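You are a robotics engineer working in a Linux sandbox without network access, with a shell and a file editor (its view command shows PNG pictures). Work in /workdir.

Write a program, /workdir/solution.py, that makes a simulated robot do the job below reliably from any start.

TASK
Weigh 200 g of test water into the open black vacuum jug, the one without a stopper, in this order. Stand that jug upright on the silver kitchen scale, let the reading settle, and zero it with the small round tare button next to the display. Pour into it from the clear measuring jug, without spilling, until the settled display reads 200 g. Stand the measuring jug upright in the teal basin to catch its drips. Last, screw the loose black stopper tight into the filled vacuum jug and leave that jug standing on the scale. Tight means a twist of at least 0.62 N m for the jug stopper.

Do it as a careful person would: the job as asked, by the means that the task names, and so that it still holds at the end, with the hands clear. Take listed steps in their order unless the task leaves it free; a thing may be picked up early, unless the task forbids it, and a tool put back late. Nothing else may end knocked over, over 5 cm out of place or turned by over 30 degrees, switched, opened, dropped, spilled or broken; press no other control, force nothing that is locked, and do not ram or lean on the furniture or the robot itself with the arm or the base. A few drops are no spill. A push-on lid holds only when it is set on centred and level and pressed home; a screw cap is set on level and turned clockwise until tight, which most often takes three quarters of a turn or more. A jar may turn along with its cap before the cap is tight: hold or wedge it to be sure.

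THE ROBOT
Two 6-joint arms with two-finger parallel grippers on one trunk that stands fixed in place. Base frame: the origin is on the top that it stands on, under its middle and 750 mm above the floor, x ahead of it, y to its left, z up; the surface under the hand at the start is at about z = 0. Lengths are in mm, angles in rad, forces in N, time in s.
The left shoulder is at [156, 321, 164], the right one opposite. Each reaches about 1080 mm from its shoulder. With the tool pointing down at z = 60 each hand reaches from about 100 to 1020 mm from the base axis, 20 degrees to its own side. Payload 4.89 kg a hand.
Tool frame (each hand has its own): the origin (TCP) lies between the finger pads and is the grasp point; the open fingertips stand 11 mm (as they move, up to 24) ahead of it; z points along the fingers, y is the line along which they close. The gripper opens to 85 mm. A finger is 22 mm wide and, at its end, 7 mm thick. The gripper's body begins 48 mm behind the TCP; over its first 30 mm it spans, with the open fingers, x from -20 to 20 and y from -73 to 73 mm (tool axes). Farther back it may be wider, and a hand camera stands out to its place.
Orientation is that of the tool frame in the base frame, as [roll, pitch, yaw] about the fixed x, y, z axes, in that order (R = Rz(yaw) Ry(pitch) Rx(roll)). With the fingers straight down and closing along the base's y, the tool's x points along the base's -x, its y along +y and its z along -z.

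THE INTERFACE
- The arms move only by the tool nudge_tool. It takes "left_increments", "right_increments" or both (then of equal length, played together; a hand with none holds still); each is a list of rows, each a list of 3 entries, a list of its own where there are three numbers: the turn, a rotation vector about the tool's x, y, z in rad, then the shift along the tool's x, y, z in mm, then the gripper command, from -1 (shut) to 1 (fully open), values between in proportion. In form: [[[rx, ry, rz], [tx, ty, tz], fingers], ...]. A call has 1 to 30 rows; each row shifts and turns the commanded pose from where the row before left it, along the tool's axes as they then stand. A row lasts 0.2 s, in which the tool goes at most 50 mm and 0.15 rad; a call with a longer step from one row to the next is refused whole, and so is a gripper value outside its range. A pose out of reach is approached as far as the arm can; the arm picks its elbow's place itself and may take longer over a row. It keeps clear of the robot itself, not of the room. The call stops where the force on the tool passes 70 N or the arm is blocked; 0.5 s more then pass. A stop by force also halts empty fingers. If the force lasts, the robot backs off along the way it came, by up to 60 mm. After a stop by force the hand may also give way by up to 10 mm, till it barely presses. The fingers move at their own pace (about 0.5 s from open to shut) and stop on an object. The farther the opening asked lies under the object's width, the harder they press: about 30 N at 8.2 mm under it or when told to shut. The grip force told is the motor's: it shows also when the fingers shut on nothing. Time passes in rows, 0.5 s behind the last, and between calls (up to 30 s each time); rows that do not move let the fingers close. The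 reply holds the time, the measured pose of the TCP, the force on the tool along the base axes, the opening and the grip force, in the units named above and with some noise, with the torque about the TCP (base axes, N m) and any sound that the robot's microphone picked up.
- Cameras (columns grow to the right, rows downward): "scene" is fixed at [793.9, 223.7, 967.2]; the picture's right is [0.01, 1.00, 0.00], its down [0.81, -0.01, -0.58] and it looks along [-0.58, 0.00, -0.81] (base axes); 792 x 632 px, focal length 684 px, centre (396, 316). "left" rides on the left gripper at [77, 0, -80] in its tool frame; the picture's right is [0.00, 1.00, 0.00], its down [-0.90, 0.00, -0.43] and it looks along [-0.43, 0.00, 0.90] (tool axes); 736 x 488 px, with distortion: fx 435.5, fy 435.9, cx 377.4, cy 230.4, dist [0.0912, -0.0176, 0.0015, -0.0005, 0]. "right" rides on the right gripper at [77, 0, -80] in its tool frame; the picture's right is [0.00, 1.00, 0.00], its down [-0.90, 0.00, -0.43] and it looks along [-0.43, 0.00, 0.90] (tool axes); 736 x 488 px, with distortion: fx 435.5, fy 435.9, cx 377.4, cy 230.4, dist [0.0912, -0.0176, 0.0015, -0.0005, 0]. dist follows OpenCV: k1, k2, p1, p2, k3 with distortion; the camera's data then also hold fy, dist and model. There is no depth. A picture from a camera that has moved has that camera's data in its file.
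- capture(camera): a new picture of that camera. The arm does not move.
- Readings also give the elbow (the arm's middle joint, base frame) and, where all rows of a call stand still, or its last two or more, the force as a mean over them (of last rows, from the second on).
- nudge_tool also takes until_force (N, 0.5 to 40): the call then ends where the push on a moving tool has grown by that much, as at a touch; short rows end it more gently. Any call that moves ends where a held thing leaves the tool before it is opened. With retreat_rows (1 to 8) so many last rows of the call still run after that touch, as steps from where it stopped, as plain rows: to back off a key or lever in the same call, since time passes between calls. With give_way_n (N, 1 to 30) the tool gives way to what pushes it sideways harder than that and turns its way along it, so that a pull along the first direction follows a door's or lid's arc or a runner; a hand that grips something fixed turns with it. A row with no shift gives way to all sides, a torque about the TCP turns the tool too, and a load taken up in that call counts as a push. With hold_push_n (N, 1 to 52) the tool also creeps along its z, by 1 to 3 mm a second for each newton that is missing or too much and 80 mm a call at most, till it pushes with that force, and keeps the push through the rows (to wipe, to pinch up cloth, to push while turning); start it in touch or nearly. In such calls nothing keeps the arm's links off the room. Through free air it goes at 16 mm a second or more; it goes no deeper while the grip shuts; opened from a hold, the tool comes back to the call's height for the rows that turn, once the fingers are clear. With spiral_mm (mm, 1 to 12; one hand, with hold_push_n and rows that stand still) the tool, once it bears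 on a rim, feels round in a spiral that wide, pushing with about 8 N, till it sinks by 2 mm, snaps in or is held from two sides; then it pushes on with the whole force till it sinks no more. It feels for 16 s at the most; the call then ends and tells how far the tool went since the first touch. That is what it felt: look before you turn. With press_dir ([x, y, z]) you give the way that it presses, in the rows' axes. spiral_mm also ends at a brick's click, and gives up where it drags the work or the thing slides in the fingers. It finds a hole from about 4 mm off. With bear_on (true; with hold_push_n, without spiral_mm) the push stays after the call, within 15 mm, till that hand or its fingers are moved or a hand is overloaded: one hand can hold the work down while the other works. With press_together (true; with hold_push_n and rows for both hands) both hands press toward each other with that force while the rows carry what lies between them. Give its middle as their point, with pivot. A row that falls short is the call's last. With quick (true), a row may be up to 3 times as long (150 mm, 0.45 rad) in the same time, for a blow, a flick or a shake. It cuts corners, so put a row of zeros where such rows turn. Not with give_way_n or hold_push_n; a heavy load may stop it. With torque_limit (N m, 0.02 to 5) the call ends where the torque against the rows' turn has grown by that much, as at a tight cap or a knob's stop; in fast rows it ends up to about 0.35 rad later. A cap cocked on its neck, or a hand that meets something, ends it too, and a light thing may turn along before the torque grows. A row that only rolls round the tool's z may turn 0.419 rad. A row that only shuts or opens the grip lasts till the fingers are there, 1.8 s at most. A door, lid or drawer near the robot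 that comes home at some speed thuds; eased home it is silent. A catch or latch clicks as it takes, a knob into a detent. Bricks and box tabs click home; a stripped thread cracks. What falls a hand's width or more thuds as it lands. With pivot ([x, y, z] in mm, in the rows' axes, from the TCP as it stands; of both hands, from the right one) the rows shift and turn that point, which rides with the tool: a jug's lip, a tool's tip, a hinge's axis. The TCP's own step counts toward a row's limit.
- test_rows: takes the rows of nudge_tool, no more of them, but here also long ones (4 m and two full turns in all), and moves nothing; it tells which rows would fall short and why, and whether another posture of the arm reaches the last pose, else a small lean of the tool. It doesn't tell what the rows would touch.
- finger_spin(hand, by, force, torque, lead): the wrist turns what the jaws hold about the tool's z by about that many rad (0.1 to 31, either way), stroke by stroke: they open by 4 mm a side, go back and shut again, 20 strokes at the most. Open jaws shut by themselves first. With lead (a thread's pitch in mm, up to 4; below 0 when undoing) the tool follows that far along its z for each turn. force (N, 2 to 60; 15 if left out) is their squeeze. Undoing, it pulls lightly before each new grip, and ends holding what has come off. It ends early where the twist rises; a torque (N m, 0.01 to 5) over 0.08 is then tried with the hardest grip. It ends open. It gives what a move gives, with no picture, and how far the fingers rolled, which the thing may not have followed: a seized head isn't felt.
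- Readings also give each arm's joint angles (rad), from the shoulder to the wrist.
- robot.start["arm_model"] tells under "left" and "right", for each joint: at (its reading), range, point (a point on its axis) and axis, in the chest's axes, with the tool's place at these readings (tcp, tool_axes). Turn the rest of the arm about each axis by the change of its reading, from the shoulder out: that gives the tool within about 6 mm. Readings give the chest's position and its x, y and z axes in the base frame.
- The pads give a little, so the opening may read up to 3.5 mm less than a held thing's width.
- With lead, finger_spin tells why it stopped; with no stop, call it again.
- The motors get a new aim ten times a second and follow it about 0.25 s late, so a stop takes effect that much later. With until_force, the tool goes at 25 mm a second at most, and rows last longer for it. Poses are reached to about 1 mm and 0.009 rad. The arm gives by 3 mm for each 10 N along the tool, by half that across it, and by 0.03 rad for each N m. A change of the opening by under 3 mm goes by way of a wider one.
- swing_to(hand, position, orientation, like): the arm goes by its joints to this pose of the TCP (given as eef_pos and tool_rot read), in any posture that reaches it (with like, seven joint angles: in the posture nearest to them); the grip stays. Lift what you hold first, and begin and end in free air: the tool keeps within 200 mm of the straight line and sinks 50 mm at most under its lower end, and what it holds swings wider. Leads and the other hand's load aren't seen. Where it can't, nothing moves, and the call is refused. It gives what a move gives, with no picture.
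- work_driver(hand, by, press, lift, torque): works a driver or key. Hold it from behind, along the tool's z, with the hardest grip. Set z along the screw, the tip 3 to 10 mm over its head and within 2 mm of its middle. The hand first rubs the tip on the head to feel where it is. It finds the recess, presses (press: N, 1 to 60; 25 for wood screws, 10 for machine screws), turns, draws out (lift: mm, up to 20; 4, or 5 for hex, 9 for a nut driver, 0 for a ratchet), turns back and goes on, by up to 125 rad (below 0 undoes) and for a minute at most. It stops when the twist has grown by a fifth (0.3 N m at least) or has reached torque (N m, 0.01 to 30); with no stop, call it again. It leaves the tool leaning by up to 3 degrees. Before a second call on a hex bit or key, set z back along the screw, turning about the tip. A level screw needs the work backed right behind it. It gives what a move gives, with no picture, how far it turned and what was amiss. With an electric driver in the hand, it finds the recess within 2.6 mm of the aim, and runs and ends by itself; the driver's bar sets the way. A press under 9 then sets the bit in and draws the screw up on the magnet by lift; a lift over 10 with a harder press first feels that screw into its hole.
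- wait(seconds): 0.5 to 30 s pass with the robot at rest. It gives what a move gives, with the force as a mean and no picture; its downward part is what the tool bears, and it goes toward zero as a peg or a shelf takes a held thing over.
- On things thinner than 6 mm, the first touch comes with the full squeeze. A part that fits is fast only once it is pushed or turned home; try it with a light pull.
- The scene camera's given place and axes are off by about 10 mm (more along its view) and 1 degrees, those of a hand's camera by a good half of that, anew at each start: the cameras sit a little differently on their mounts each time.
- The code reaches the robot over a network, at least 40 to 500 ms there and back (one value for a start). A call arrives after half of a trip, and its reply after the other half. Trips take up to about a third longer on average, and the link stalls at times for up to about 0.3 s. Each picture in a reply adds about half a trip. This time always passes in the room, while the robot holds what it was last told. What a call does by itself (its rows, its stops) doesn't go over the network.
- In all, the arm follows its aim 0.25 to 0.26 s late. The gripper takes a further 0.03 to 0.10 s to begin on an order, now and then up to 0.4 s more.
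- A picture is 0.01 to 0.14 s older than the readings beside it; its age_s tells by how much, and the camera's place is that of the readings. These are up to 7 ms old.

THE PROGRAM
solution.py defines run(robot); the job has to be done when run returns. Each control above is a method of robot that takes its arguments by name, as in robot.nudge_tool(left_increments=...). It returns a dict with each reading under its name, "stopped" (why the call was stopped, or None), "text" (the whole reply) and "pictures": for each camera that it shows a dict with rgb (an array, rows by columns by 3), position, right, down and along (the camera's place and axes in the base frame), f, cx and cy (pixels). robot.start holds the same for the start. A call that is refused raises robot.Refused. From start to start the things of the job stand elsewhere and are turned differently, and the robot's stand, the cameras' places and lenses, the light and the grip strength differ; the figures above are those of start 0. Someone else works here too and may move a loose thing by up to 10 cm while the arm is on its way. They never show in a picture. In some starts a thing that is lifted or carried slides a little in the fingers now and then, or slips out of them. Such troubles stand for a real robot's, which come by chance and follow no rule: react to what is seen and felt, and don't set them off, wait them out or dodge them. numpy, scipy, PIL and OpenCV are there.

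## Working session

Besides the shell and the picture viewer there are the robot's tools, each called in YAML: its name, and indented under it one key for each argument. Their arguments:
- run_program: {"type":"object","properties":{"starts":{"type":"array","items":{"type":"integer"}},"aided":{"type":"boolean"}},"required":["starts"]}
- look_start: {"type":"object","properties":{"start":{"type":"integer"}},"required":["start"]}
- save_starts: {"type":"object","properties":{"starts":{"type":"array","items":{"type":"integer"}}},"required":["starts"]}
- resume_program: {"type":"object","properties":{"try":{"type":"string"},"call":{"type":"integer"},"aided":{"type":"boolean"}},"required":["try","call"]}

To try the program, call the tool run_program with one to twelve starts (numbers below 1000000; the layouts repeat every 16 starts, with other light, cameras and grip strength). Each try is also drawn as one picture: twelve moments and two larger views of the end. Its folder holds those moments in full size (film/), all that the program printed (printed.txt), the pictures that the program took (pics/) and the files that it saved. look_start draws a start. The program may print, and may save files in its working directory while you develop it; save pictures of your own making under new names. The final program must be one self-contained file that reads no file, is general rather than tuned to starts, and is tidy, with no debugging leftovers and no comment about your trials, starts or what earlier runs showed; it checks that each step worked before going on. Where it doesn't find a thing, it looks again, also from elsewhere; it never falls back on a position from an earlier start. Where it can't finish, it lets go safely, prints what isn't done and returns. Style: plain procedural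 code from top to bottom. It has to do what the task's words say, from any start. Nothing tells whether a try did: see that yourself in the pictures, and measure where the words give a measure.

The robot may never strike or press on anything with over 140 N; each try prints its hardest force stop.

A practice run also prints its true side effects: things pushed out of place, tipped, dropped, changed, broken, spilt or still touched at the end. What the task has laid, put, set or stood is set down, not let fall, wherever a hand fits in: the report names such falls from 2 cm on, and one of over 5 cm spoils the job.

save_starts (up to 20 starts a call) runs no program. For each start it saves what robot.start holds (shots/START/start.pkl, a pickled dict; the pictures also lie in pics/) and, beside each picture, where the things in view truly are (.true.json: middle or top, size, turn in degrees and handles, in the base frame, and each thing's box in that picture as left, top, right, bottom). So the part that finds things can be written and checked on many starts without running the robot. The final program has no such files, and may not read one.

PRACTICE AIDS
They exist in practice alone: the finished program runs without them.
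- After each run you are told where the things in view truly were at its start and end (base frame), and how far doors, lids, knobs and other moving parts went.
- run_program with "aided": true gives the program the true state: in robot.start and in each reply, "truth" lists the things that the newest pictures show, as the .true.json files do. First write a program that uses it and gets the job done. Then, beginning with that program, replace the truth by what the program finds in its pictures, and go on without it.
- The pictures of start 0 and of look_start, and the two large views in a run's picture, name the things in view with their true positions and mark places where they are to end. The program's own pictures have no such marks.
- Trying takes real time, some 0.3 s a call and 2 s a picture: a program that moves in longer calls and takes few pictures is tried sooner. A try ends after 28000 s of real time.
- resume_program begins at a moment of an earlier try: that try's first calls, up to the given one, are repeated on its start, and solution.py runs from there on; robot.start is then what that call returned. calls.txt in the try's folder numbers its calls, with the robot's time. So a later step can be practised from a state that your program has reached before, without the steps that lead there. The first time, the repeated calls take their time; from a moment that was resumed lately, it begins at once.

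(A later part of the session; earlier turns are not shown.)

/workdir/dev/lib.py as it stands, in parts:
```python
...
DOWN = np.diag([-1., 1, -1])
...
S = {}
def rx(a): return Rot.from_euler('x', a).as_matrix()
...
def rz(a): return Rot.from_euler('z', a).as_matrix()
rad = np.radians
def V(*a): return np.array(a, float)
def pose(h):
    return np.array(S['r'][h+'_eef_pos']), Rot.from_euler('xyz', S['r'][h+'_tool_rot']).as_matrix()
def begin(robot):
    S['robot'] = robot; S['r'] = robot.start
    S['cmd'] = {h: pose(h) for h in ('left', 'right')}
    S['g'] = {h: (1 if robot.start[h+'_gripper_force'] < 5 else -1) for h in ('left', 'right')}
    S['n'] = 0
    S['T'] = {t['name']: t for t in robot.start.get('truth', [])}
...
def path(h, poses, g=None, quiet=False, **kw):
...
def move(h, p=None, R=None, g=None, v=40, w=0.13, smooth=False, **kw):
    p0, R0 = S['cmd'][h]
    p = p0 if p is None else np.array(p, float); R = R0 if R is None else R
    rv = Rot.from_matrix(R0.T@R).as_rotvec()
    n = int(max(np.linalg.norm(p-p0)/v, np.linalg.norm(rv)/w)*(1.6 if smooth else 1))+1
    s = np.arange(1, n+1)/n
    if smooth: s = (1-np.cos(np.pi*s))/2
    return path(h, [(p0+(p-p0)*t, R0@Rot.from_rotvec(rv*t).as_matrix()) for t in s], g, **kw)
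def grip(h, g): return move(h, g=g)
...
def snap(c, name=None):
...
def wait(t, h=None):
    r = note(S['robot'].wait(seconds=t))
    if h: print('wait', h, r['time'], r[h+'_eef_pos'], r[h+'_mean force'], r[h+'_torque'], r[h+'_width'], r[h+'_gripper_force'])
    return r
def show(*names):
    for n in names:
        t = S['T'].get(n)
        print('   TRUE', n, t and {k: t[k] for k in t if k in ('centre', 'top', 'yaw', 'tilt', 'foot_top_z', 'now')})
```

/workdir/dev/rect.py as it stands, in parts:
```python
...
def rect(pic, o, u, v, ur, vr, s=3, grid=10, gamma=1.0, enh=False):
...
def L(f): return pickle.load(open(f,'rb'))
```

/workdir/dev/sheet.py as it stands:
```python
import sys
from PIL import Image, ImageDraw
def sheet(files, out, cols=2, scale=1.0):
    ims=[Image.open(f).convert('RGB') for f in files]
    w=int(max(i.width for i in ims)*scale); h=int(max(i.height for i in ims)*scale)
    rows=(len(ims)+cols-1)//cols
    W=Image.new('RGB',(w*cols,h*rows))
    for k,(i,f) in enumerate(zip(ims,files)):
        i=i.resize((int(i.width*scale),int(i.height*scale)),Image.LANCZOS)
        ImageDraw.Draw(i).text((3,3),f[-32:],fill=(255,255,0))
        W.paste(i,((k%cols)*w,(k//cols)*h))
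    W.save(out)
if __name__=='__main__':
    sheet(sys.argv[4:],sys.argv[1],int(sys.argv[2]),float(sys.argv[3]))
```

run_program:
  starts: [0]
  aided: true

```text
start 0: the program ran to its end; ended at 62 s after 37 calls; force stops 0; side effects: none; picture: runs/004_start0/film.png
truly, at the start (base frame, mm): vacuum jug middle [346.0, 396.0, 100.0], turned -179.0 degrees; kitchen scale pan top [258.0, 177.0, 18.0], turned -90.0 degrees; kitchen scale tare button middle [173.0, 125.0, 19.0], slid to -0.0 (shut 0.0, open 2.0); measuring jug middle [420.0, -88.0, 73.0], turned -90.0 degrees; basin top [460.0, 157.0, 4.0], turned -90.0 degrees; tester head middle [537.0, 580.0, 394.0], slid to 0.0 (shut 0.0, open 107.0); limit switch plunger middle [600.0, 526.0, 265.0], slid to -0.0 (shut 0.0, open 8.0); yellow test button middle [414.0, 770.0, 95.0], slid to -0.0 (shut 0.0, open 4.0); plastic basin middle [460.0, 157.0, 28.0], turned -90.0 degrees
truly, at the end (base frame, mm): vacuum jug middle [264.0, 191.0, 118.0], turned -109.0 degrees; kitchen scale tare button middle [173.0, 125.0, 19.0], slid to -0.0 (shut 0.0, open 2.0); measuring jug middle [420.0, -88.0, 73.0], turned -90.0 degrees; basin top [460.0, 157.0, 4.0], turned -90.0 degrees; kitchen scale middle [240.0, 177.0, 9.0], turned -90.0 degrees; jug base middle [240.0, -123.0, 90.0], turned 78.0 degrees; pressure screw middle [240.0, -123.0, 81.0], turned to -0.0 degrees (shut 0.0, open 180.0); jug base middle [240.0, -123.0, 66.0], turned -88.0 degrees; red main switch middle [579.0, -402.0, 81.0], turned to 90.0 degrees (shut 0.0, open 90.0); tester head middle [537.0, 580.0, 394.0], slid to 0.0 (shut 0.0, open 107.0); jug base middle [240.0, -123.0, 42.0], turned -9.0 degrees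; green start button middle [579.0, -458.0, 75.0], slid to -0.0 (shut 0.0, open 4.0); jug base middle [240.0, -123.0, 18.0], turned 135.0 degrees; limit switch plunger middle [600.0, 526.0, 265.0], slid to -0.0 (shut 0.0, open 8.0); plastic basin middle [460.0, 157.0, 28.0], turned -90.0 degrees; red stop button middle [579.0, -502.0, 75.0], slid to -0.0 (shut 0.0, open 4.0)
truly, parts that move: kitchen scale tare button slides from 0 (shut) to 2 (open) mm: -0 at the start, -0 to -0 on the way, -0 at the end; tester head slides from 0 (shut) to 107 (open) mm: 0 at the start, 0 to 0 on the way, 0 at the end; limit switch plunger slides from 0 (shut) to 8 (open) mm: -0 at the start, -0 to -0 on the way, -0 at the end; yellow test button slides from 0 (shut) to 4 (open) mm: -0 at the start, -0 to -0 on the way, -0 at the end; pressure screw turns from 0 (shut) to 180 (open) degrees: -0 at the start, -0 to -0 on the way, -0 at the end; red main switch turns from 0 (shut) to 90 (open) degrees: 90 at the start, 90 to 90 on the way, 90 at the end; green start button slides from 0 (shut) to 4 (open) mm: -0 at the start, -0 to -0 on the way, -0 at the end; red stop button slides from 0 (shut) to 4 (open) mm: -0 at the start, -0 to -0 on the way, -0 at the end
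aerr 0.004 F [-0.3, -0.5, -0.5] [-0.01, -0.02, 0.02] w 85.2 0.1 q [-0.431, -0.654, 0.0, 2.265, 1.609, 1.571, -0.417] 
left t 33.6 cmd [327.  395.7 200. ] at [326.5, 394.9, 200.2] aerr 0.004 F [0.0, 0.6, 0.8] [-0.02, 0.01, -0.03] w 85.2 0.0 q [-0.431, -0.646, 0.0, 2.374, 1.73, 1.571, -0.417] 
wait left 35.8 [326.6, 394.9, 200.3] [-0.09, 0.17, -0.1] [-0.01, 0.0, 0.01] 85.2 0.0
left t 37.5 cmd [327.  395.7 200. ] at [326.8, 394.7, 201.1] aerr 0.005 F [-0.7, -2.5, 2.1] [0.0, 0.03, 0.03] w 78.0 29.6 q [-0.431, -0.646, 0.0, 2.372, 1.726, 1.569, -0.419] 
left t 39.5 cmd [327.  395.7 230. ] at [327.2, 393.7, 230.6] aerr 0.005 F [0.2, -0.7, -5.5] [0.0, 0.0, -0.02] w 78.0 29.7 q [-0.426, -0.654, 0.0, 2.299, 1.644, 1.569, -0.414] 
wait left 42.2 [327.3, 393.7, 230.4] [0.04, 0.0, -4.44] [-0.02, 0.01, -0.03] 78.0 29.9
   TRUE vacuum jug {'centre': [346.0, 394.0, 130.0], 'yaw': -179.0, 'tilt': 0, 'foot_top_z': [29.0, 230.0]}
left t 46.9 cmd [258. 177. 230.] at [257.9, 175.6, 229.6] aerr 0.005 F [0.8, 0.2, -4.6] [-0.03, 0.0, 0.01] w 78.0 30.1 q [0.449, -0.497, 0.0, 2.238, 1.744, 1.567, 1.67] 
wait left 48.7 [257.9, 175.8, 229.7] [0.02, -0.31, -4.63] [0.03, -0.05, 0.02] 78.0 29.7
   TRUE vacuum jug {'centre': [264.0, 192.0, 129.0], 'yaw': -109.0, 'tilt': 1, 'foot_top_z': [27.0, 230.0]}
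left t 51.0 cmd [258. 177. 210.] at [257.8, 175.4, 219.4] aerr 0.005 F [0.5, 0.1, -3.7] [0.01, -0.02, -0.02] w 78.0 29.7 q [0.449, -0.492, 0.0, 2.262, 1.773, 1.567, 1.67] stopped in row 6 (left hand): the force on the tool changed by as much as was asked; the commanded pose now lies on the row's line, as far along as the tool got
wait left 52.7 [257.8, 176.0, 219.9] [0.24, -0.66, -2.44] [-0.04, 0.01, -0.03] 78.0 29.8
left t 53.9 cmd [257.8 175.4 219.4] at [257.8, 176.0, 220.0] aerr 0.007 F [-0.3, 0.0, 0.5] [-0.04, 0.03, 0.02] w 85.2 0.1 q [0.452, -0.49, 0.0, 2.258, 1.77, 1.574, 1.674] 
left t 55.3 cmd [258. 177. 300.] at [257.3, 177.4, 299.9] aerr 0.004 F [1.2, 0.3, -0.4] [0.03, 0.04, 0.01] w 85.2 0.0 q [0.445, -0.515, 0.0, 2.066, 1.552, 1.569, 1.665] 
   TRUE vacuum jug {'centre': [264.0, 191.0, 118.0], 'yaw': -109.0, 'tilt': 0, 'foot_top_z': [18.0, 218.0]}
left t 58.5 cmd [188. 177. 260.] at [187.9, 177.4, 261.3] aerr 0.005 F [0.1, 0.1, 0.7] [0.01, 0.0, 0.0] w 85.2 0.1 q [0.578, -0.635, 0.0, 2.213, 1.578, 1.574, 0.576] 
left t 61.5 cmd [208. 327. 350.] at [211.8, 326.3, 350.8] aerr 0.003 F [0.1, 1.2, 0.0] [-0.03, 0.01, -0.03] w 85.2 0.1 q [-0.298, -0.915, 0.0, 2.039, 1.126, 1.569, -0.3]
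```

```bash
cd /workdir && python3 -c "
import sys; sys.path.insert(0,'dev')
from rect import *
P='runs/004_start0/'
a=rect(L(P+'001_right.pkl'),[350,200,330],[-1,0,0],[0,0,1],(-110,130),(-40,300),2,gamma=.5)
b=rect(L(P+'002_right.pkl'),[350,200,330],[1,0,0],[0,0,1],(-120,120),(-40,300),2,gamma=.5)
c=cv2.resize(cv2.rotate(cv2.imread(P+'my_003_right.png'),cv2.ROTATE_180)[:,140:600],(int(460*680/488),680))
top=np.hstack([a,b,c])
ims=[cv2.resize(cv2.imread(P+n),(536,355)) for n in ['my_004_left.png','my_006_left.png','my_009_left.png','my_010_left.png','my_011_left.png','my_013_scene.png']]
bot=np.vstack([np.hstack(ims[:3]),np.hstack(ims[3:])])
w=min(top.shape[1],bot.shape[1])
cv2.imwrite('dev/a.png',np.vstack([top[:,:w],bot[:,:w]]))
"
```

```text
(no output)
```

View /workdir/dev/a.png

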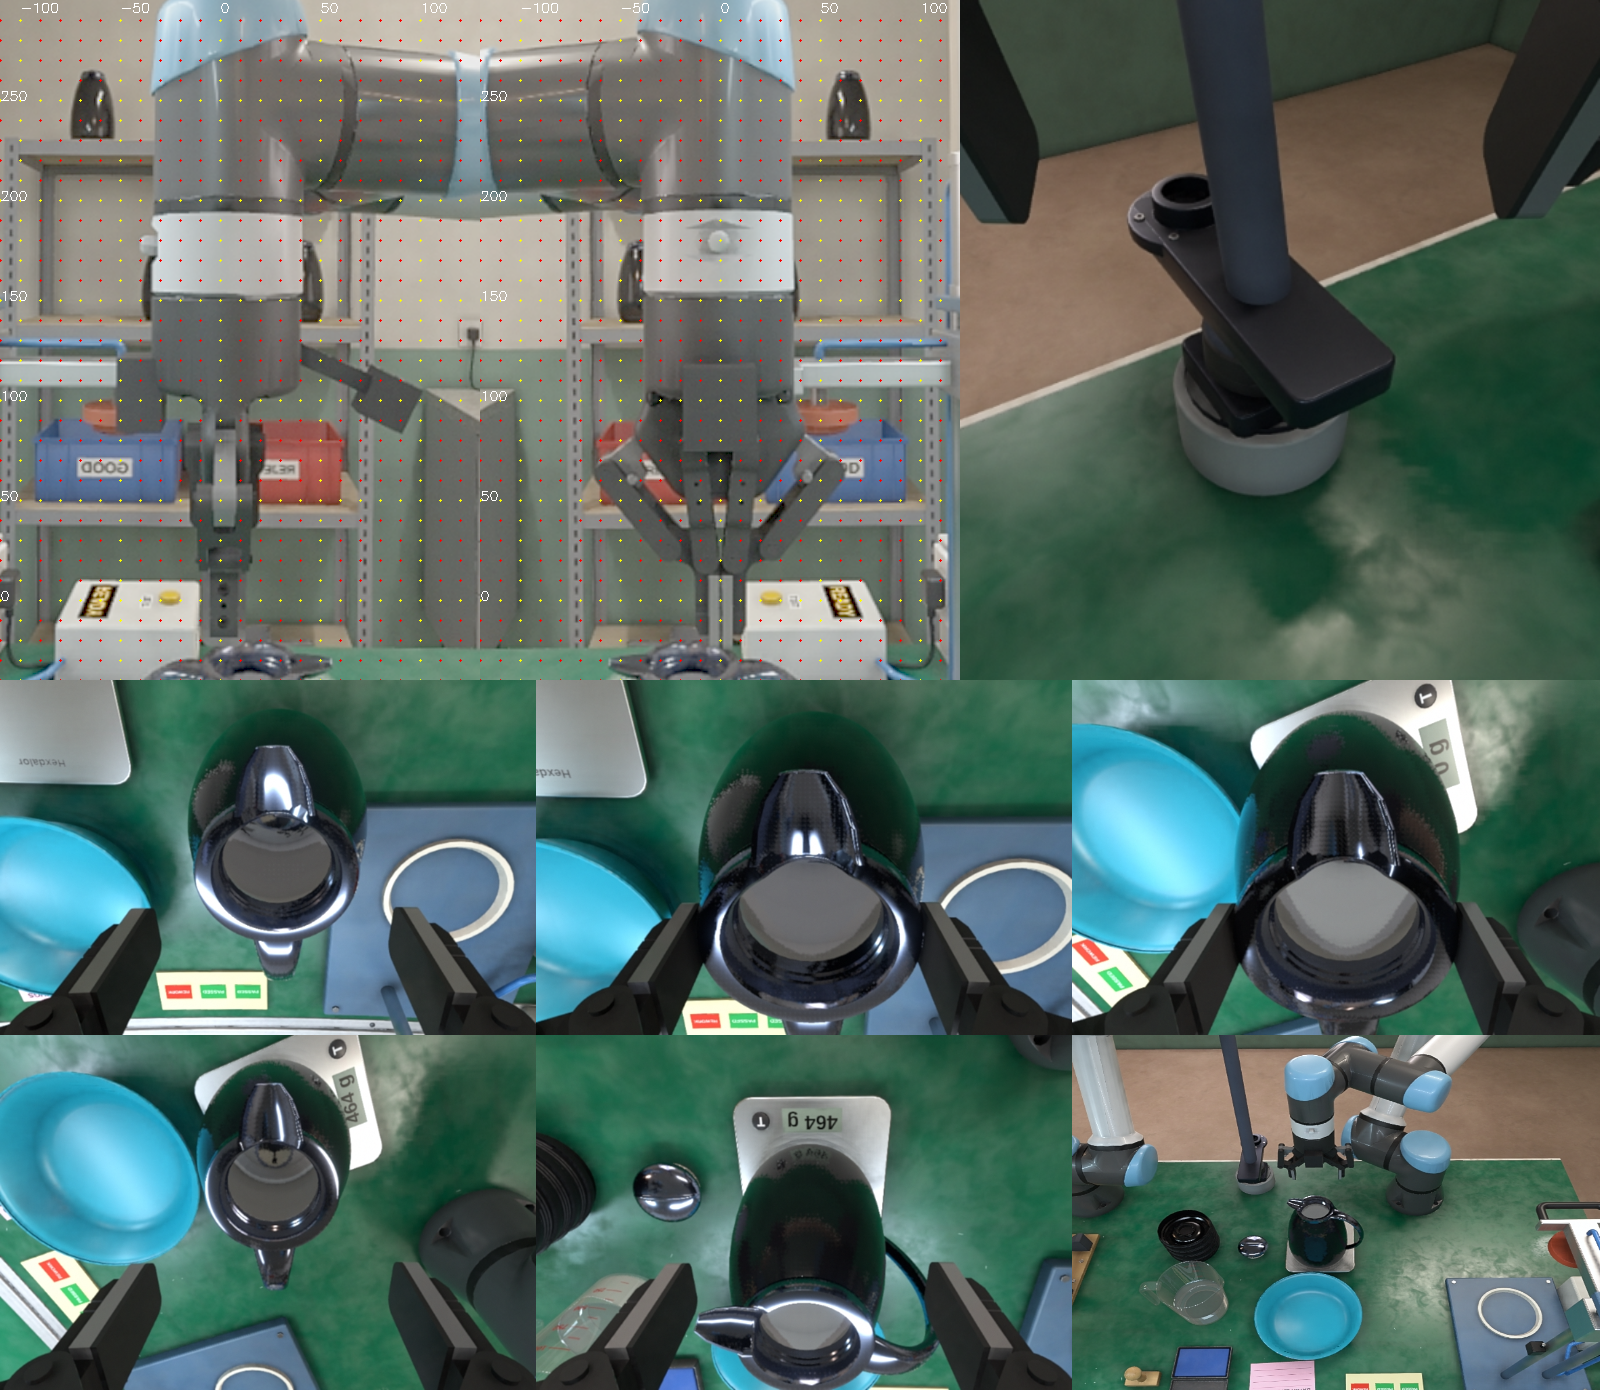

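```bash
cd /workdir
cat > dev/exp3.py <<'EOF'

def lean(az, t):
    return rz(az+np.pi/2)@rx(t)@rz(-az-np.pi/2)
def run(robot):
    begin(robot)
    pan = V(258, 177, 18); b = V(173, 125, 21)
    az = rad(-140)
    R = lean(az, rad(10))@rz(az+np.pi)@DOWN
    print(R[:, 2])
    z = R[:, 2]
    move('left', b-z*290, R, g=-1)
    move('left', b-z*60, R); snap('left')
    move('left', b-z*32, R, v=20); snap('left'); snap('scene')
    wait(1, 'left')
    r = move('left', b-z*10, R, v=1.5, until_force=4); print(r['text'][-300:])
    show('kitchen scale tare button')
    move('left', b-z*60, R); snap('left'); show('kitchen scale tare button')
    move('left', b-z*290, R)
    move('left', pan+V(-100, 40, 240), rz(rad(-40))@DOWN, g=1); snap('left')
    t = S['T'].get('measuring jug', {'centre': [420, -88, 0], 'yaw': -90}); a = rad(t['yaw'])
    hd = V(np.cos(a), np.sin(a), 0)
    c = np.array(t['centre'])-15*hd; c[2] = 0
    R = lean(a, rad(45))@rz(a)@DOWN; z = R[:, 2]
    g = c+hd*92+V(0, 0, 122)
    move('right', g-z*100+V(0, 0, 100), R, g=0.2)
    move('right', g-z*60, R); snap('right')
    move('right', g, R, v=10, until_force=6); snap('right'); wait(1, 'right')
    grip('right', -1); snap('right'); snap('scene'); show('measuring jug')
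    move('right', g+V(0, 0, 30), R, v=5); wait(2, 'right'); snap('right'); snap('scene'); show('measuring jug')
    wait(5, 'right'); snap('right'); show('measuring jug')
EOF
cat dev/lib.py dev/exp3.py > solution.py
```

```text
(no output)
```

resume_program:
  try: "004_start0"
  call: 37
  aided: true

```text
start 0: the program ran to its end; ended at 105 s after 28 calls; force stops 0; side effects: measure is still touched; picture: runs/005_start0/film.png
truly, at the start (base frame, mm): vacuum jug middle [346.0, 396.0, 100.0], turned -179.0 degrees; kitchen scale pan top [258.0, 177.0, 18.0], turned -90.0 degrees; kitchen scale tare button middle [173.0, 125.0, 19.0], slid to -0.0 (shut 0.0, open 2.0); measuring jug middle [420.0, -88.0, 73.0], turned -90.0 degrees; basin top [460.0, 157.0, 4.0], turned -90.0 degrees; tester head middle [537.0, 580.0, 394.0], slid to 0.0 (shut 0.0, open 107.0); limit switch plunger middle [600.0, 526.0, 265.0], slid to -0.0 (shut 0.0, open 8.0); yellow test button middle [414.0, 770.0, 95.0], slid to -0.0 (shut 0.0, open 4.0); plastic basin middle [460.0, 157.0, 28.0], turned -90.0 degrees
truly, at the end (base frame, mm): vacuum jug middle [264.0, 191.0, 118.0], turned -109.0 degrees; kitchen scale tare button middle [173.0, 125.0, 19.0], slid to -0.0 (shut 0.0, open 2.0); measuring jug middle [421.0, -99.0, 85.0], turned -90.0 degrees; basin top [460.0, 157.0, 4.0], turned -90.0 degrees; jug base middle [240.0, -123.0, 90.0], turned 78.0 degrees; pressure screw middle [240.0, -123.0, 81.0], turned to -0.0 degrees (shut 0.0, open 180.0); jug base middle [240.0, -123.0, 66.0], turned -88.0 degrees; jug base middle [240.0, -123.0, 42.0], turned -9.0 degrees; rubber stamp middle [600.0, -163.0, 39.0], turned -90.0 degrees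; jug base middle [240.0, -123.0, 18.0], turned 135.0 degrees; ink pad middle [600.0, -53.0, 8.0], turned -90.0 degrees; kitchen scale middle [240.0, 177.0, 9.0], turned -90.0 degrees; jug stopper middle [250.0, 17.0, 16.0], turned -90.0 degrees; plastic basin middle [460.0, 157.0, 28.0], turned -90.0 degrees; batch card middle [600.0, 107.0, 0.0], turned -87.0 degrees
truly, parts that move: kitchen scale tare button slides from 0 (shut) to 2 (open) mm: -0 at the start, -0 to 1.2 on the way, -0 at the end; tester head slides from 0 (shut) to 107 (open) mm: 0 at the start, 0 to 0 on the way, 0 at the end; limit switch plunger slides from 0 (shut) to 8 (open) mm: -0 at the start, -0 to -0 on the way, -0 at the end; yellow test button slides from 0 (shut) to 4 (open) mm: -0 at the start, -0 to -0 on the way, -0 at the end; pressure screw turns from 0 (shut) to 180 (open) degrees: -0 at the start, -0 to -0 on the way, -0 at the end; red main switch turns from 0 (shut) to 90 (open) degrees: 90 at the start, 90 to 90 on the way, 90 at the end
line, as far along as the tool got
ool's z of: [4.538, -1.396]
chest position: [0.0, -0.0, 163.8]
chest axes: [[1.0, 0.0, 0.0], [0.0, 1.0, 0.0], [0.0, 0.0, 1.0]]
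heard: click
stopped in row 9 (left hand): the force on the tool changed by as much as was asked; the commanded pose now lies on the row's line, as far along as the tool got
   TRUE kitchen scale tare button {'centre': [173.0, 125.0, 18.0], 'now': 1.2}
left t 73.4 cmd [165.  118.3  80.1] at [165.6, 118.1, 80.9] aerr 0.002 F [0.7, 0.6, 0.4] [-0.06, 0.04, -0.01] w 0.0 23.6 q [0.942, -0.197, 0.0, 2.494, 2.283, 1.745, 1.641] 
   TRUE kitchen scale tare button {'centre': [173.0, 125.0, 19.0], 'now': -0.0}
left t 75.8 cmd [134.4  92.6 306.6] at [134.5, 95.4, 305.3] aerr 0.002 F [-0.4, -0.4, -0.3] [0.02, 0.03, -0.01] w 0.0 23.9 q [1.063, -0.396, 0.0, 1.99, 1.56, 1.742, 1.763] 
left t 78.9 cmd [158. 217. 258.] at [157.2, 216.6, 256.4] aerr 0.004 F [0.8, -0.5, -1.4] [0.05, 0.02, 0.01] w 85.4 0.0 q [0.492, -0.81, 0.0, 2.274, 1.464, 1.574, -0.204] 
right t 83.0 cmd [ 420.  -235.7  292.7] at [420.1, -236.2, 294.7] aerr 0.002 F [0.3, -0.4, 1.3] [0.0, 0.0, -0.01] w 51.4 0.0 q [-0.346, -0.353, 0.0, 2.089, 1.41, 0.843, 1.098] 
right t 84.6 cmd [ 420.  -207.4  164.4] at [421.1, -207.3, 165.0] aerr 0.004 F [-0.1, -0.4, 0.2] [-0.03, -0.01, -0.02] w 51.4 0.1 q [-0.262, -0.197, 0.0, 2.361, 1.909, 0.82, 1.203] 
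right t 88.1 cmd [ 420. -165.  122.] at [420.2, -164.5, 121.8] aerr 0.004 F [0.1, -0.1, 0.6] [0.04, -0.02, 0.0] w 51.4 0.1 q [-0.14, -0.065, 0.0, 2.435, 2.231, 0.798, 1.37] 
wait right 90.2 [420.3, -164.6, 122.0] [-0.1, -0.06, -0.02] [0.01, 0.01, -0.02] 51.4 0.1
right t 92.0 cmd [ 420. -165.  122.] at [420.3, -164.7, 122.1] aerr 0.004 F [-0.7, -0.1, 0.1] [0.02, 0.02, 0.04] w 21.8 29.8 q [-0.141, -0.066, 0.0, 2.435, 2.231, 0.798, 1.37] 
   TRUE measuring jug {'centre': [420.0, -88.0, 73.0], 'yaw': -90.0, 'tilt': 0, 'foot_top_z': [0.0, 145.0]}
right t 94.9 cmd [ 420. -165.  152.] at [420.8, -164.7, 151.8] aerr 0.005 F [-0.4, 0.7, -4.6] [-0.3, -0.04, -0.04] w 21.8 29.7 q [-0.14, -0.136, 0.0, 2.391, 2.119, 0.799, 1.372] 
wait right 97.7 [420.7, -164.8, 151.7] [0.28, -0.23, -3.97] [-0.25, -0.05, -0.02] 21.8 29.4
   TRUE measuring jug {'centre': [421.0, -99.0, 85.0], 'yaw': -90.0, 'tilt': 13, 'foot_top_z': [-6.0, 176.0]}
wait right 104.2 [420.7, -164.8, 151.7] [0.07, -0.2, -3.82] [-0.27, 0.0, -0.02] 21.8 29.8
   TRUE measuring jug {'centre': [421.0, -99.0, 85.0], 'yaw': -90.0, 'tilt': 13, 'foot_top_z': [-6.0, 176.0]}
```

```bash
cd /workdir && P=runs/005_start0; head -12 $P/printed.txt | cut -c1-330; python3 dev/sheet.py dev/a.png 3 0.66 $P/my_002* $P/my_003* $P/my_004* $P/my_005* $P/my_006* $P/my_008* $P/my_009* $P/my_010* $P/my_011*
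```

```text
[ 0.13302222  0.1116189  -0.98480775]
left t 63.8 cmd [134.4  92.6 306.6] at [131.1, 92.5, 303.1] aerr 0.009 F [0.3, -0.8, 0.3] [-0.03, -0.02, 0.03] w 0.0 24.2 q [1.077, -0.384, 0.0, 1.986, 1.559, 1.744, 1.778] 
left t 65.8 cmd [165.  118.3  80.1] at [159.3, 120.0, 81.4] aerr 0.011 F [-0.1, 0.0, -0.1] [-0.01, 0.03, 0.01] w 0.0 23.9 q [0.956, -0.206, 0.0, 2.494, 2.264, 1.745, 1.655] 
left t 67.3 cmd [168.7 121.4  52.5] at [164.9, 124.8, 53.9] aerr 0.008 F [-0.4, -1.2, 0.2] [-0.05, -0.01, 0.01] w 0.0 24.2 q [0.93, -0.138, 0.0, 2.545, 2.388, 1.745, 1.63] 
wait left 70.0 [164.7, 125.0, 53.7] [0.17, 0.36, -0.09] [0.0, -0.02, 0.0] 0.0 23.8
left t 72.5 cmd [171.7 123.9  30.8] at [165.0, 125.5, 43.8] aerr 0.007 F [0.3, -0.8, 2.8] [-0.02, -0.02, 0.02] w 0.0 24.5 q [0.929, -0.11, 0.0, 2.562, 2.435, 1.745, 1.628] stopped in row 9 (left hand): the force on the tool changed by as much as was asked; the commanded pose now lies on the row's line, as far along as the tool g
ool's z of: [4.538, -1.396]
chest position: [0.0, -0.0, 163.8]
chest axes: [[1.0, 0.0, 0.0], [0.0, 1.0, 0.0], [0.0, 0.0, 1.0]]
heard: click
stopped in row 9 (left hand): the force on the tool changed by as much as was asked; the commanded pose now lies on the row's line, as far along as the tool got
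   TRUE kitchen scale tare button {'centre': [173.0, 125.0, 18.0], 'now': 1.2}
```

View /workdir/dev/a.png

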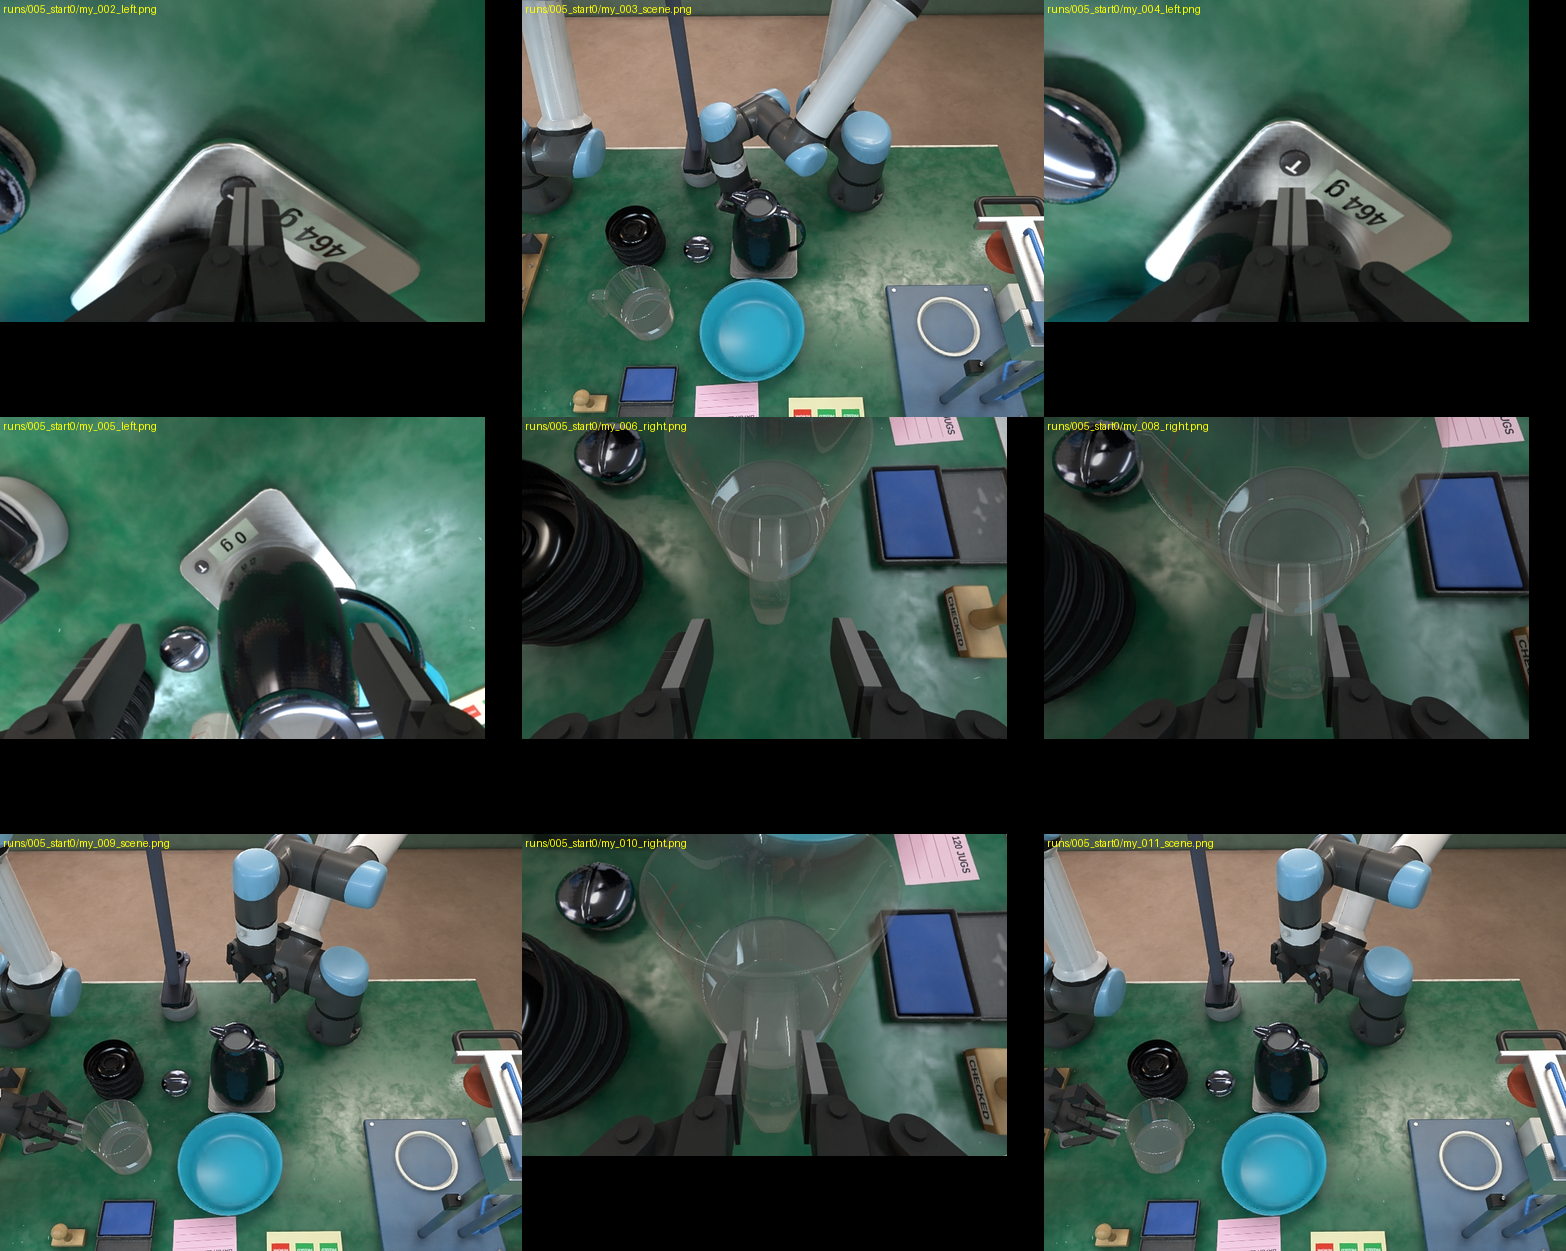

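```bash
cd /workdir && cat runs/005_start0/calls.txt | sed -n '36,56p' | tr '\n' ';'; cat >> dev/lib.py <<'EOF'
def lean(az, t):
    return rz(az+np.pi/2)@rx(t)@rz(-az-np.pi/2)
def fix(h, p, R, n=3, tol=0.7):
    for i in range(n):
        pm, Rm = pose(h)
        if np.linalg.norm(pm-p) < tol and Rot.from_matrix(Rm.T@R).magnitude() < 0.006: break
        S['cmd'][h] = (pm, Rm)
        move(h, p, R, quiet=True)
    S['cmd'][h] = (np.array(p, float), R)
    print('fix', i, np.round(pose(h)[0]-p, 1), '%.3f' % Rot.from_matrix(pose(h)[1].T@R).magnitude())
def meas():
    t = S['T']['measuring jug']; a = rad(t['yaw'])
    hd = V(np.cos(a), np.sin(a), 0)
    c = np.array(t['centre'])-15*hd; c[2] = 0
    return c, a, hd
EOF
cat > dev/exp4.py <<'EOF'

def run(robot):
    begin(robot); snap('scene')
    for t, r, zz in ((30, 95, 100), (5, 95, 102), (25, 75, 121), (80, 84, 131), (55, 82, 126), (55, 95, 100)):
        print('=====', t, r, zz)
        c, a, hd = meas()
        R = lean(a, rad(t))@rz(a)@DOWN; z = R[:, 2]
        g = c+hd*r+V(0, 0, zz)
        move('right', g-z*70, R, g=0.2, quiet=True); fix('right', g-z*70, R)
        move('right', g, R, v=10, until_force=4)
        grip('right', -1)
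        p = S['cmd']['right'][0]
        move('right', p+V(0, 0, 35), R, v=5, quiet=True); wait(2, 'right'); snap('right'); snap('scene'); show('measuring jug')
        move('right', p+V(0, 0, 0.5), R, v=5, quiet=True); snap('scene'); show('measuring jug')
        for k in range(3):
            move('right', None, lean(a, rad(t-2*(k+1)))@rz(a)@DOWN, quiet=True); print(S['r']['right_force'], S['r']['right_torque'])
        move('right', None, g=0.2, quiet=True)
        move('right', g-z*70, R, quiet=True); snap('scene'); show('measuring jug')
EOF
cat dev/lib.py dev/exp4.py > solution.py
```

```text
36 59.5 s capture;37 61.5 s nudge_tool;38 63.8 s nudge_tool;39 65.8 s nudge_tool;40 66.0 s capture;41 67.3 s nudge_tool;42 67.6 s capture;43 68.0 s capture;44 70.0 s wait;45 72.5 s nudge_tool;46 73.4 s nudge_tool;47 73.7 s capture;48 75.8 s nudge_tool;49 78.9 s nudge_tool;50 79.3 s capture;51 83.0 s nudge_tool;52 84.6 s nudge_tool;53 84.8 s capture;54 88.1 s nudge_tool;55 88.3 s capture;56 90.2 s wait;
```

resume_program:
  try: "005_start0"
  call: 51
  aided: true

```text
start 0: the program ran to its end; ended at 222 s after 103 calls; force stops 1, the hardest at 74 N; side effects: none; picture: runs/006_start0/film.png
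truly, at the start (base frame, mm): vacuum jug middle [346.0, 396.0, 100.0], turned -179.0 degrees; kitchen scale pan top [258.0, 177.0, 18.0], turned -90.0 degrees; kitchen scale tare button middle [173.0, 125.0, 19.0], slid to -0.0 (shut 0.0, open 2.0); measuring jug middle [420.0, -88.0, 73.0], turned -90.0 degrees; basin top [460.0, 157.0, 4.0], turned -90.0 degrees; tester head middle [537.0, 580.0, 394.0], slid to 0.0 (shut 0.0, open 107.0); limit switch plunger middle [600.0, 526.0, 265.0], slid to -0.0 (shut 0.0, open 8.0); yellow test button middle [414.0, 770.0, 95.0], slid to -0.0 (shut 0.0, open 4.0); plastic basin middle [460.0, 157.0, 28.0], turned -90.0 degrees
truly, at the end (base frame, mm): vacuum jug middle [264.0, 191.0, 118.0], turned -109.0 degrees; kitchen scale tare button middle [173.0, 125.0, 19.0], slid to -0.0 (shut 0.0, open 2.0); measuring jug middle [408.0, -163.0, 73.0], turned -99.0 degrees; basin top [460.0, 157.0, 4.0], turned -90.0 degrees; jug base middle [240.0, -123.0, 90.0], turned 78.0 degrees; pressure screw middle [240.0, -123.0, 81.0], turned to -0.0 degrees (shut 0.0, open 180.0); jug base middle [240.0, -123.0, 66.0], turned -88.0 degrees; jug base middle [240.0, -123.0, 42.0], turned -9.0 degrees; jug base middle [240.0, -123.0, 18.0], turned 135.0 degrees; kitchen scale middle [240.0, 177.0, 9.0], turned -90.0 degrees; rubber stamp middle [600.0, -163.0, 39.0], turned -90.0 degrees; jug stopper middle [250.0, 17.0, 16.0], turned -90.0 degrees; ink pad middle [600.0, -53.0, 8.0], turned -90.0 degrees; plastic basin middle [460.0, 157.0, 28.0], turned -90.0 degrees
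truly, parts that move: kitchen scale tare button slides from 0 (shut) to 2 (open) mm: -0 at the start, -0 to 1.2 on the way, -0 at the end; tester head slides from 0 (shut) to 107 (open) mm: 0 at the start, 0 to 0 on the way, 0 at the end; limit switch plunger slides from 0 (shut) to 8 (open) mm: -0 at the start, -0 to -0 on the way, -0 at the end; yellow test button slides from 0 (shut) to 4 (open) mm: -0 at the start, -0 to -0 on the way, -0 at the end; pressure screw turns from 0 (shut) to 180 (open) degrees: -0 at the start, -0 to -0 on the way, -0 at the end; red main switch turns from 0 (shut) to 90 (open) degrees: 90 at the start, 90 to 90 on the way, 90 at the end; green start button slides from 0 (shut) to 4 (open) mm: -0 at the start, -0 to -0 on the way, -0 at the end; red stop button slides from 0 (shut) to 4 (open) mm: -0 at the start, -0 to -0 on the way, -0 at the end
.3, 0.7] [-0.06, 0.02, -0.18] w 22.1 29.9 q [-0.354, 0.126, 0.0, 2.428, 1.487, 0.358, 0.48] 
wait right 165.1 [415.8, -168.1, 165.2] [0.15, 0.02, -5.46] [-0.28, 0.02, 0.0] 22.1 29.4
   TRUE measuring jug {'centre': [417.0, -125.0, 93.0], 'yaw': -92.0, 'tilt': 22, 'foot_top_z': [-7.0, 194.0]}
   TRUE measuring jug {'centre': [420.0, -122.0, 93.0], 'yaw': -92.0, 'tilt': 16, 'foot_top_z': [0.0, 187.0]}
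[-0.2, -0.1, -5.5] [-0.3, 0.02, 0.0]
[-1.2, 0.0, -5.2] [-0.16, 0.1, 0.02]
[0.6, 0.0, -2.2] [0.05, -0.02, -0.02]
   TRUE measuring jug {'centre': [410.0, -160.0, 73.0], 'yaw': -98.0, 'tilt': 0, 'foot_top_z': [0.0, 145.0]}
===== 55 82 126
fix 2 [ 1.1 -0.1  0.4] 0.006
right t 182.0 cmd [ 400.7 -226.3  126. ] at [400.8, -224.8, 128.0] aerr 0.004 F [0.9, 0.4, 1.3] [-0.03, -0.02, 0.05] w 51.0 0.1 q [-0.447, -0.209, 0.0, 2.553, 1.93, 0.672, 1.063] 
right t 183.7 cmd [ 400.7 -226.3  126. ] at [400.8, -226.1, 128.4] aerr 0.007 F [-1.7, -3.5, 1.8] [0.02, 0.02, 0.12] w 21.7 30.2 q [-0.45, -0.211, 0.0, 2.55, 1.915, 0.674, 1.052] 
wait right 188.8 [400.1, -227.0, 161.4] [0.1, 0.24, -5.39] [-0.42, 0.03, 0.0] 21.7 29.8
   TRUE measuring jug {'centre': [409.0, -161.0, 105.0], 'yaw': -98.0, 'tilt': 1, 'foot_top_z': [31.0, 179.0]}
   TRUE measuring jug {'centre': [410.0, -161.0, 73.0], 'yaw': -98.0, 'tilt': 1, 'foot_top_z': [0.0, 147.0]}
[0.0, 1.2, -0.5] [0.32, -0.03, -0.02]
[0.2, -1.0, 0.2] [0.14, -0.03, -0.02]
[-1.3, -1.7, 0.7] [0.18, 0.01, 0.06]
   TRUE measuring jug {'centre': [409.0, -162.0, 73.0], 'yaw': -99.0, 'tilt': 0, 'foot_top_z': [0.0, 145.0]}
===== 55 95 100
fix 2 [-0.8 -0.8 -0.4] 0.003
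right t 206.2 cmd [ 396.5 -241.   100. ] at [394.4, -242.2, 97.9] aerr 0.003 F [0.1, -0.1, 0.8] [0.02, 0.0, -0.01] w 51.3 0.1 q [-0.517, -0.155, 0.0, 2.609, 1.988, 0.695, 0.99] 
right t 207.6 cmd [ 396.5 -241.   100. ] at [394.6, -242.5, 98.2] aerr 0.006 F [1.5, -1.2, 1.6] [0.06, 0.04, -0.18] w 21.5 30.0 q [-0.518, -0.157, 0.0, 2.609, 1.988, 0.693, 0.991] 
wait right 212.8 [394.7, -241.9, 133.6] [-0.16, -0.81, -2.87] [-0.22, 0.02, -0.03] 21.5 29.8
   TRUE measuring jug {'centre': [406.0, -168.0, 87.0], 'yaw': -99.0, 'tilt': 16, 'foot_top_z': [-6.0, 180.0]}
   TRUE measuring jug {'centre': [408.0, -161.0, 74.0], 'yaw': -99.0, 'tilt': 1, 'foot_top_z': [-1.0, 148.0]}
[0.2, -0.9, 0.5] [0.25, -0.02, -0.02]
[0.1, 0.5, -0.4] [0.24, -0.06, -0.01]
[-0.8, -0.4, 0.1] [0.13, -0.03, 0.02]
   TRUE measuring jug {'centre': [408.0, -163.0, 73.0], 'yaw': -99.0, 'tilt': 0, 'foot_top_z': [0.0, 145.0]}
```

```bash
cd /workdir && sed -e 's/ q \[.*\]//' runs/006_start0/printed.txt | cut -c1-200
```

```text
===== 30 95 100
fix 2 [-0.2 -0.3 -0.1] 0.002
right t 90.4 cmd [ 420. -168.  100.] at [417.9, -168.1, 98.4] aerr 0.003 F [1.4, -0.3, 0.2] [-0.02, 0.0, -0.03] w 51.3 0.1 
right t 92.1 cmd [ 420. -168.  100.] at [418.2, -168.4, 98.6] aerr 0.002 F [-0.8, 1.1, -0.3] [0.0, 0.02, 0.0] w 21.9 29.3 
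wait right 97.2 [418.4, -168.9, 135.3] [0.11, 0.93, -2.85] [-0.06, -0.04, -0.03] 21.9 29.4
   TRUE measuring jug {'centre': [420.0, -92.0, 87.0], 'yaw': -91.0, 'tilt': 16, 'foot_top_z': [-7.0, 181.0]}
   TRUE measuring jug {'centre': [420.0, -89.0, 74.0], 'yaw': -91.0, 'tilt': 1, 'foot_top_z': [-1.0, 149.0]}
[0.8, -0.9, -0.9] [0.02, 0.01, -0.02]
[0.3, 0.3, -1.9] [0.07, 0.07, -0.02]
[-0.7, 1.7, -2.3] [0.14, -0.01, -0.03]
   TRUE measuring jug {'centre': [420.0, -92.0, 73.0], 'yaw': -91.0, 'tilt': 0, 'foot_top_z': [0.0, 145.0]}
===== 5 95 102
fix 0 [-0.2 -0.1 -0.6] 0.005
right t 111.4 cmd [ 418.6 -172.   102. ] at [418.5, -172.9, 102.3] aerr 0.004 F [0.7, -0.1, -0.4] [-0.03, -0.03, -0.01] w 51.5 0.0 
right t 112.7 cmd [ 418.6 -172.   102. ] at [418.6, -173.1, 102.5] aerr 0.007 F [-0.2, -1.0, 0.7] [-0.05, -0.14, -0.02] w 22.1 29.5 
wait right 117.8 [417.2, -173.0, 136.5] [-0.27, 0.71, -2.93] [-0.07, -0.03, 0.01] 22.1 29.1
   TRUE measuring jug {'centre': [419.0, -97.0, 86.0], 'yaw': -91.0, 'tilt': 15, 'foot_top_z': [-6.0, 179.0]}
   TRUE measuring jug {'centre': [420.0, -92.0, 73.0], 'yaw': -91.0, 'tilt': 0, 'foot_top_z': [0.0, 146.0]}
[0.3, -1.1, -0.1] [0.06, 0.07, 0.01]
[0.8, 1.0, -0.4] [0.04, 0.06, -0.03]
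[-0.4, 2.3, -3.1] [0.08, 0.02, 0.03]
   TRUE measuring jug {'centre': [420.0, -94.0, 73.0], 'yaw': -91.0, 'tilt': 0, 'foot_top_z': [0.0, 145.0]}
===== 25 75 121
fix 2 [-0.2 -0.1  0.3] 0.006
right t 134.9 cmd [ 419. -154.  121.] at [419.0, -153.7, 120.9] aerr 0.005 F [0.0, -0.4, 0.3] [-0.02, -0.01, 0.01] w 51.6 0.1 
right t 136.5 cmd [ 419. -154.  121.] at [418.9, -154.1, 121.1] aerr 0.004 F [-1.0, 0.3, -0.4] [0.0, 0.04, 0.02] w 21.8 29.6 
wait right 141.7 [418.3, -156.1, 156.8] [-0.18, -0.05, -5.46] [-0.39, 0.03, 0.0] 21.8 29.3
   TRUE measuring jug {'centre': [419.0, -96.0, 108.0], 'yaw': -91.0, 'tilt': 0, 'foot_top_z': [35.0, 181.0]}
   TRUE measuring jug {'centre': [420.0, -95.0, 73.0], 'yaw': -91.0, 'tilt': 0, 'foot_top_z': [1.0, 146.0]}
[-0.7, 2.1, -1.7] [0.23, 0.0, 0.01]
[-0.5, 1.6, -0.5] [0.32, 0.03, 0.01]
[-0.2, 0.2, -0.7] [0.3, 0.05, 0.02]
   TRUE measuring jug {'centre': [419.0, -98.0, 73.0], 'yaw': -92.0, 'tilt': 0, 'foot_top_z': [0.0, 145.0]}
===== 80 84 131
fix 1 [0.  0.2 0.4] 0.003
right t 158.3 cmd [ 416.6 -167.   131. ] at [415.1, -166.9, 130.9] aerr 0.007 F [-0.3, 0.7, -0.2] [0.06, 0.0, 0.01] w 51.2 0.1 
right t 160.0 cmd [ 416.6 -167.   131. ] at [415.3, -167.1, 131.3] aerr 0.006 F [1.5, -1.3, 0.7] [-0.06, 0.02, -0.18] w 22.1 29.9 
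wait right 165.1 [415.8, -168.1, 165.2] [0.15, 0.02, -5.46] [-0.28, 0.02, 0.0] 22.1 29.4
   TRUE measuring jug {'centre': [417.0, -125.0, 93.0], 'yaw': -92.0, 'tilt': 22, 'foot_top_z': [-7.0, 194.0]}
   TRUE measuring jug {'centre': [420.0, -122.0, 93.0], 'yaw': -92.0, 'tilt': 16, 'foot_top_z': [0.0, 187.0]}
[-0.2, -0.1, -5.5] [-0.3, 0.02, 0.0]
[-1.2, 0.0, -5.2] [-0.16, 0.1, 0.02]
[0.6, 0.0, -2.2] [0.05, -0.02, -0.02]
   TRUE measuring jug {'centre': [410.0, -160.0, 73.0], 'yaw': -98.0, 'tilt': 0, 'foot_top_z': [0.0, 145.0]}
===== 55 82 126
fix 2 [ 1.1 -0.1  0.4] 0.006
right t 182.0 cmd [ 400.7 -226.3  126. ] at [400.8, -224.8, 128.0] aerr 0.004 F [0.9, 0.4, 1.3] [-0.03, -0.02, 0.05] w 51.0 0.1 
right t 183.7 cmd [ 400.7 -226.3  126. ] at [400.8, -226.1, 128.4] aerr 0.007 F [-1.7, -3.5, 1.8] [0.02, 0.02, 0.12] w 21.7 30.2 
wait right 188.8 [400.1, -227.0, 161.4] [0.1, 0.24, -5.39] [-0.42, 0.03, 0.0] 21.7 29.8
   TRUE measuring jug {'centre': [409.0, -161.0, 105.0], 'yaw': -98.0, 'tilt': 1, 'foot_top_z': [31.0, 179.0]}
   TRUE measuring jug {'centre': [410.0, -161.0, 73.0], 'yaw': -98.0, 'tilt': 1, 'foot_top_z': [0.0, 147.0]}
[0.0, 1.2, -0.5] [0.32, -0.03, -0.02]
[0.2, -1.0, 0.2] [0.14, -0.03, -0.02]
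[-1.3, -1.7, 0.7] [0.18, 0.01, 0.06]
   TRUE measuring jug {'centre': [409.0, -162.0, 73.0], 'yaw': -99.0, 'tilt': 0, 'foot_top_z': [0.0, 145.0]}
===== 55 95 100
fix 2 [-0.8 -0.8 -0.4] 0.003
right t 206.2 cmd [ 396.5 -241.   100. ] at [394.4, -242.2, 97.9] aerr 0.003 F [0.1, -0.1, 0.8] [0.02, 0.0, -0.01] w 51.3 0.1 
right t 207.6 cmd [ 396.5 -241.   100. ] at [394.6, -242.5, 98.2] aerr 0.006 F [1.5, -1.2, 1.6] [0.06, 0.04, -0.18] w 21.5 30.0 
wait right 212.8 [394.7, -241.9, 133.6] [-0.16, -0.81, -2.87] [-0.22, 0.02, -0.03] 21.5 29.8
   TRUE measuring jug {'centre': [406.0, -168.0, 87.0], 'yaw': -99.0, 'tilt': 16, 'foot_top_z': [-6.0, 180.0]}
   TRUE measuring jug {'centre': [408.0, -161.0, 74.0], 'yaw': -99.0, 'tilt': 1, 'foot_top_z': [-1.0, 148.0]}
[0.2, -0.9, 0.5] [0.25, -0.02, -0.02]
[0.1, 0.5, -0.4] [0.24, -0.06, -0.01]
[-0.8, -0.4, 0.1] [0.13, -0.03, 0.02]
   TRUE measuring jug {'centre': [408.0, -163.0, 73.0], 'yaw': -99.0, 'tilt': 0, 'foot_top_z': [0.0, 145.0]}
```

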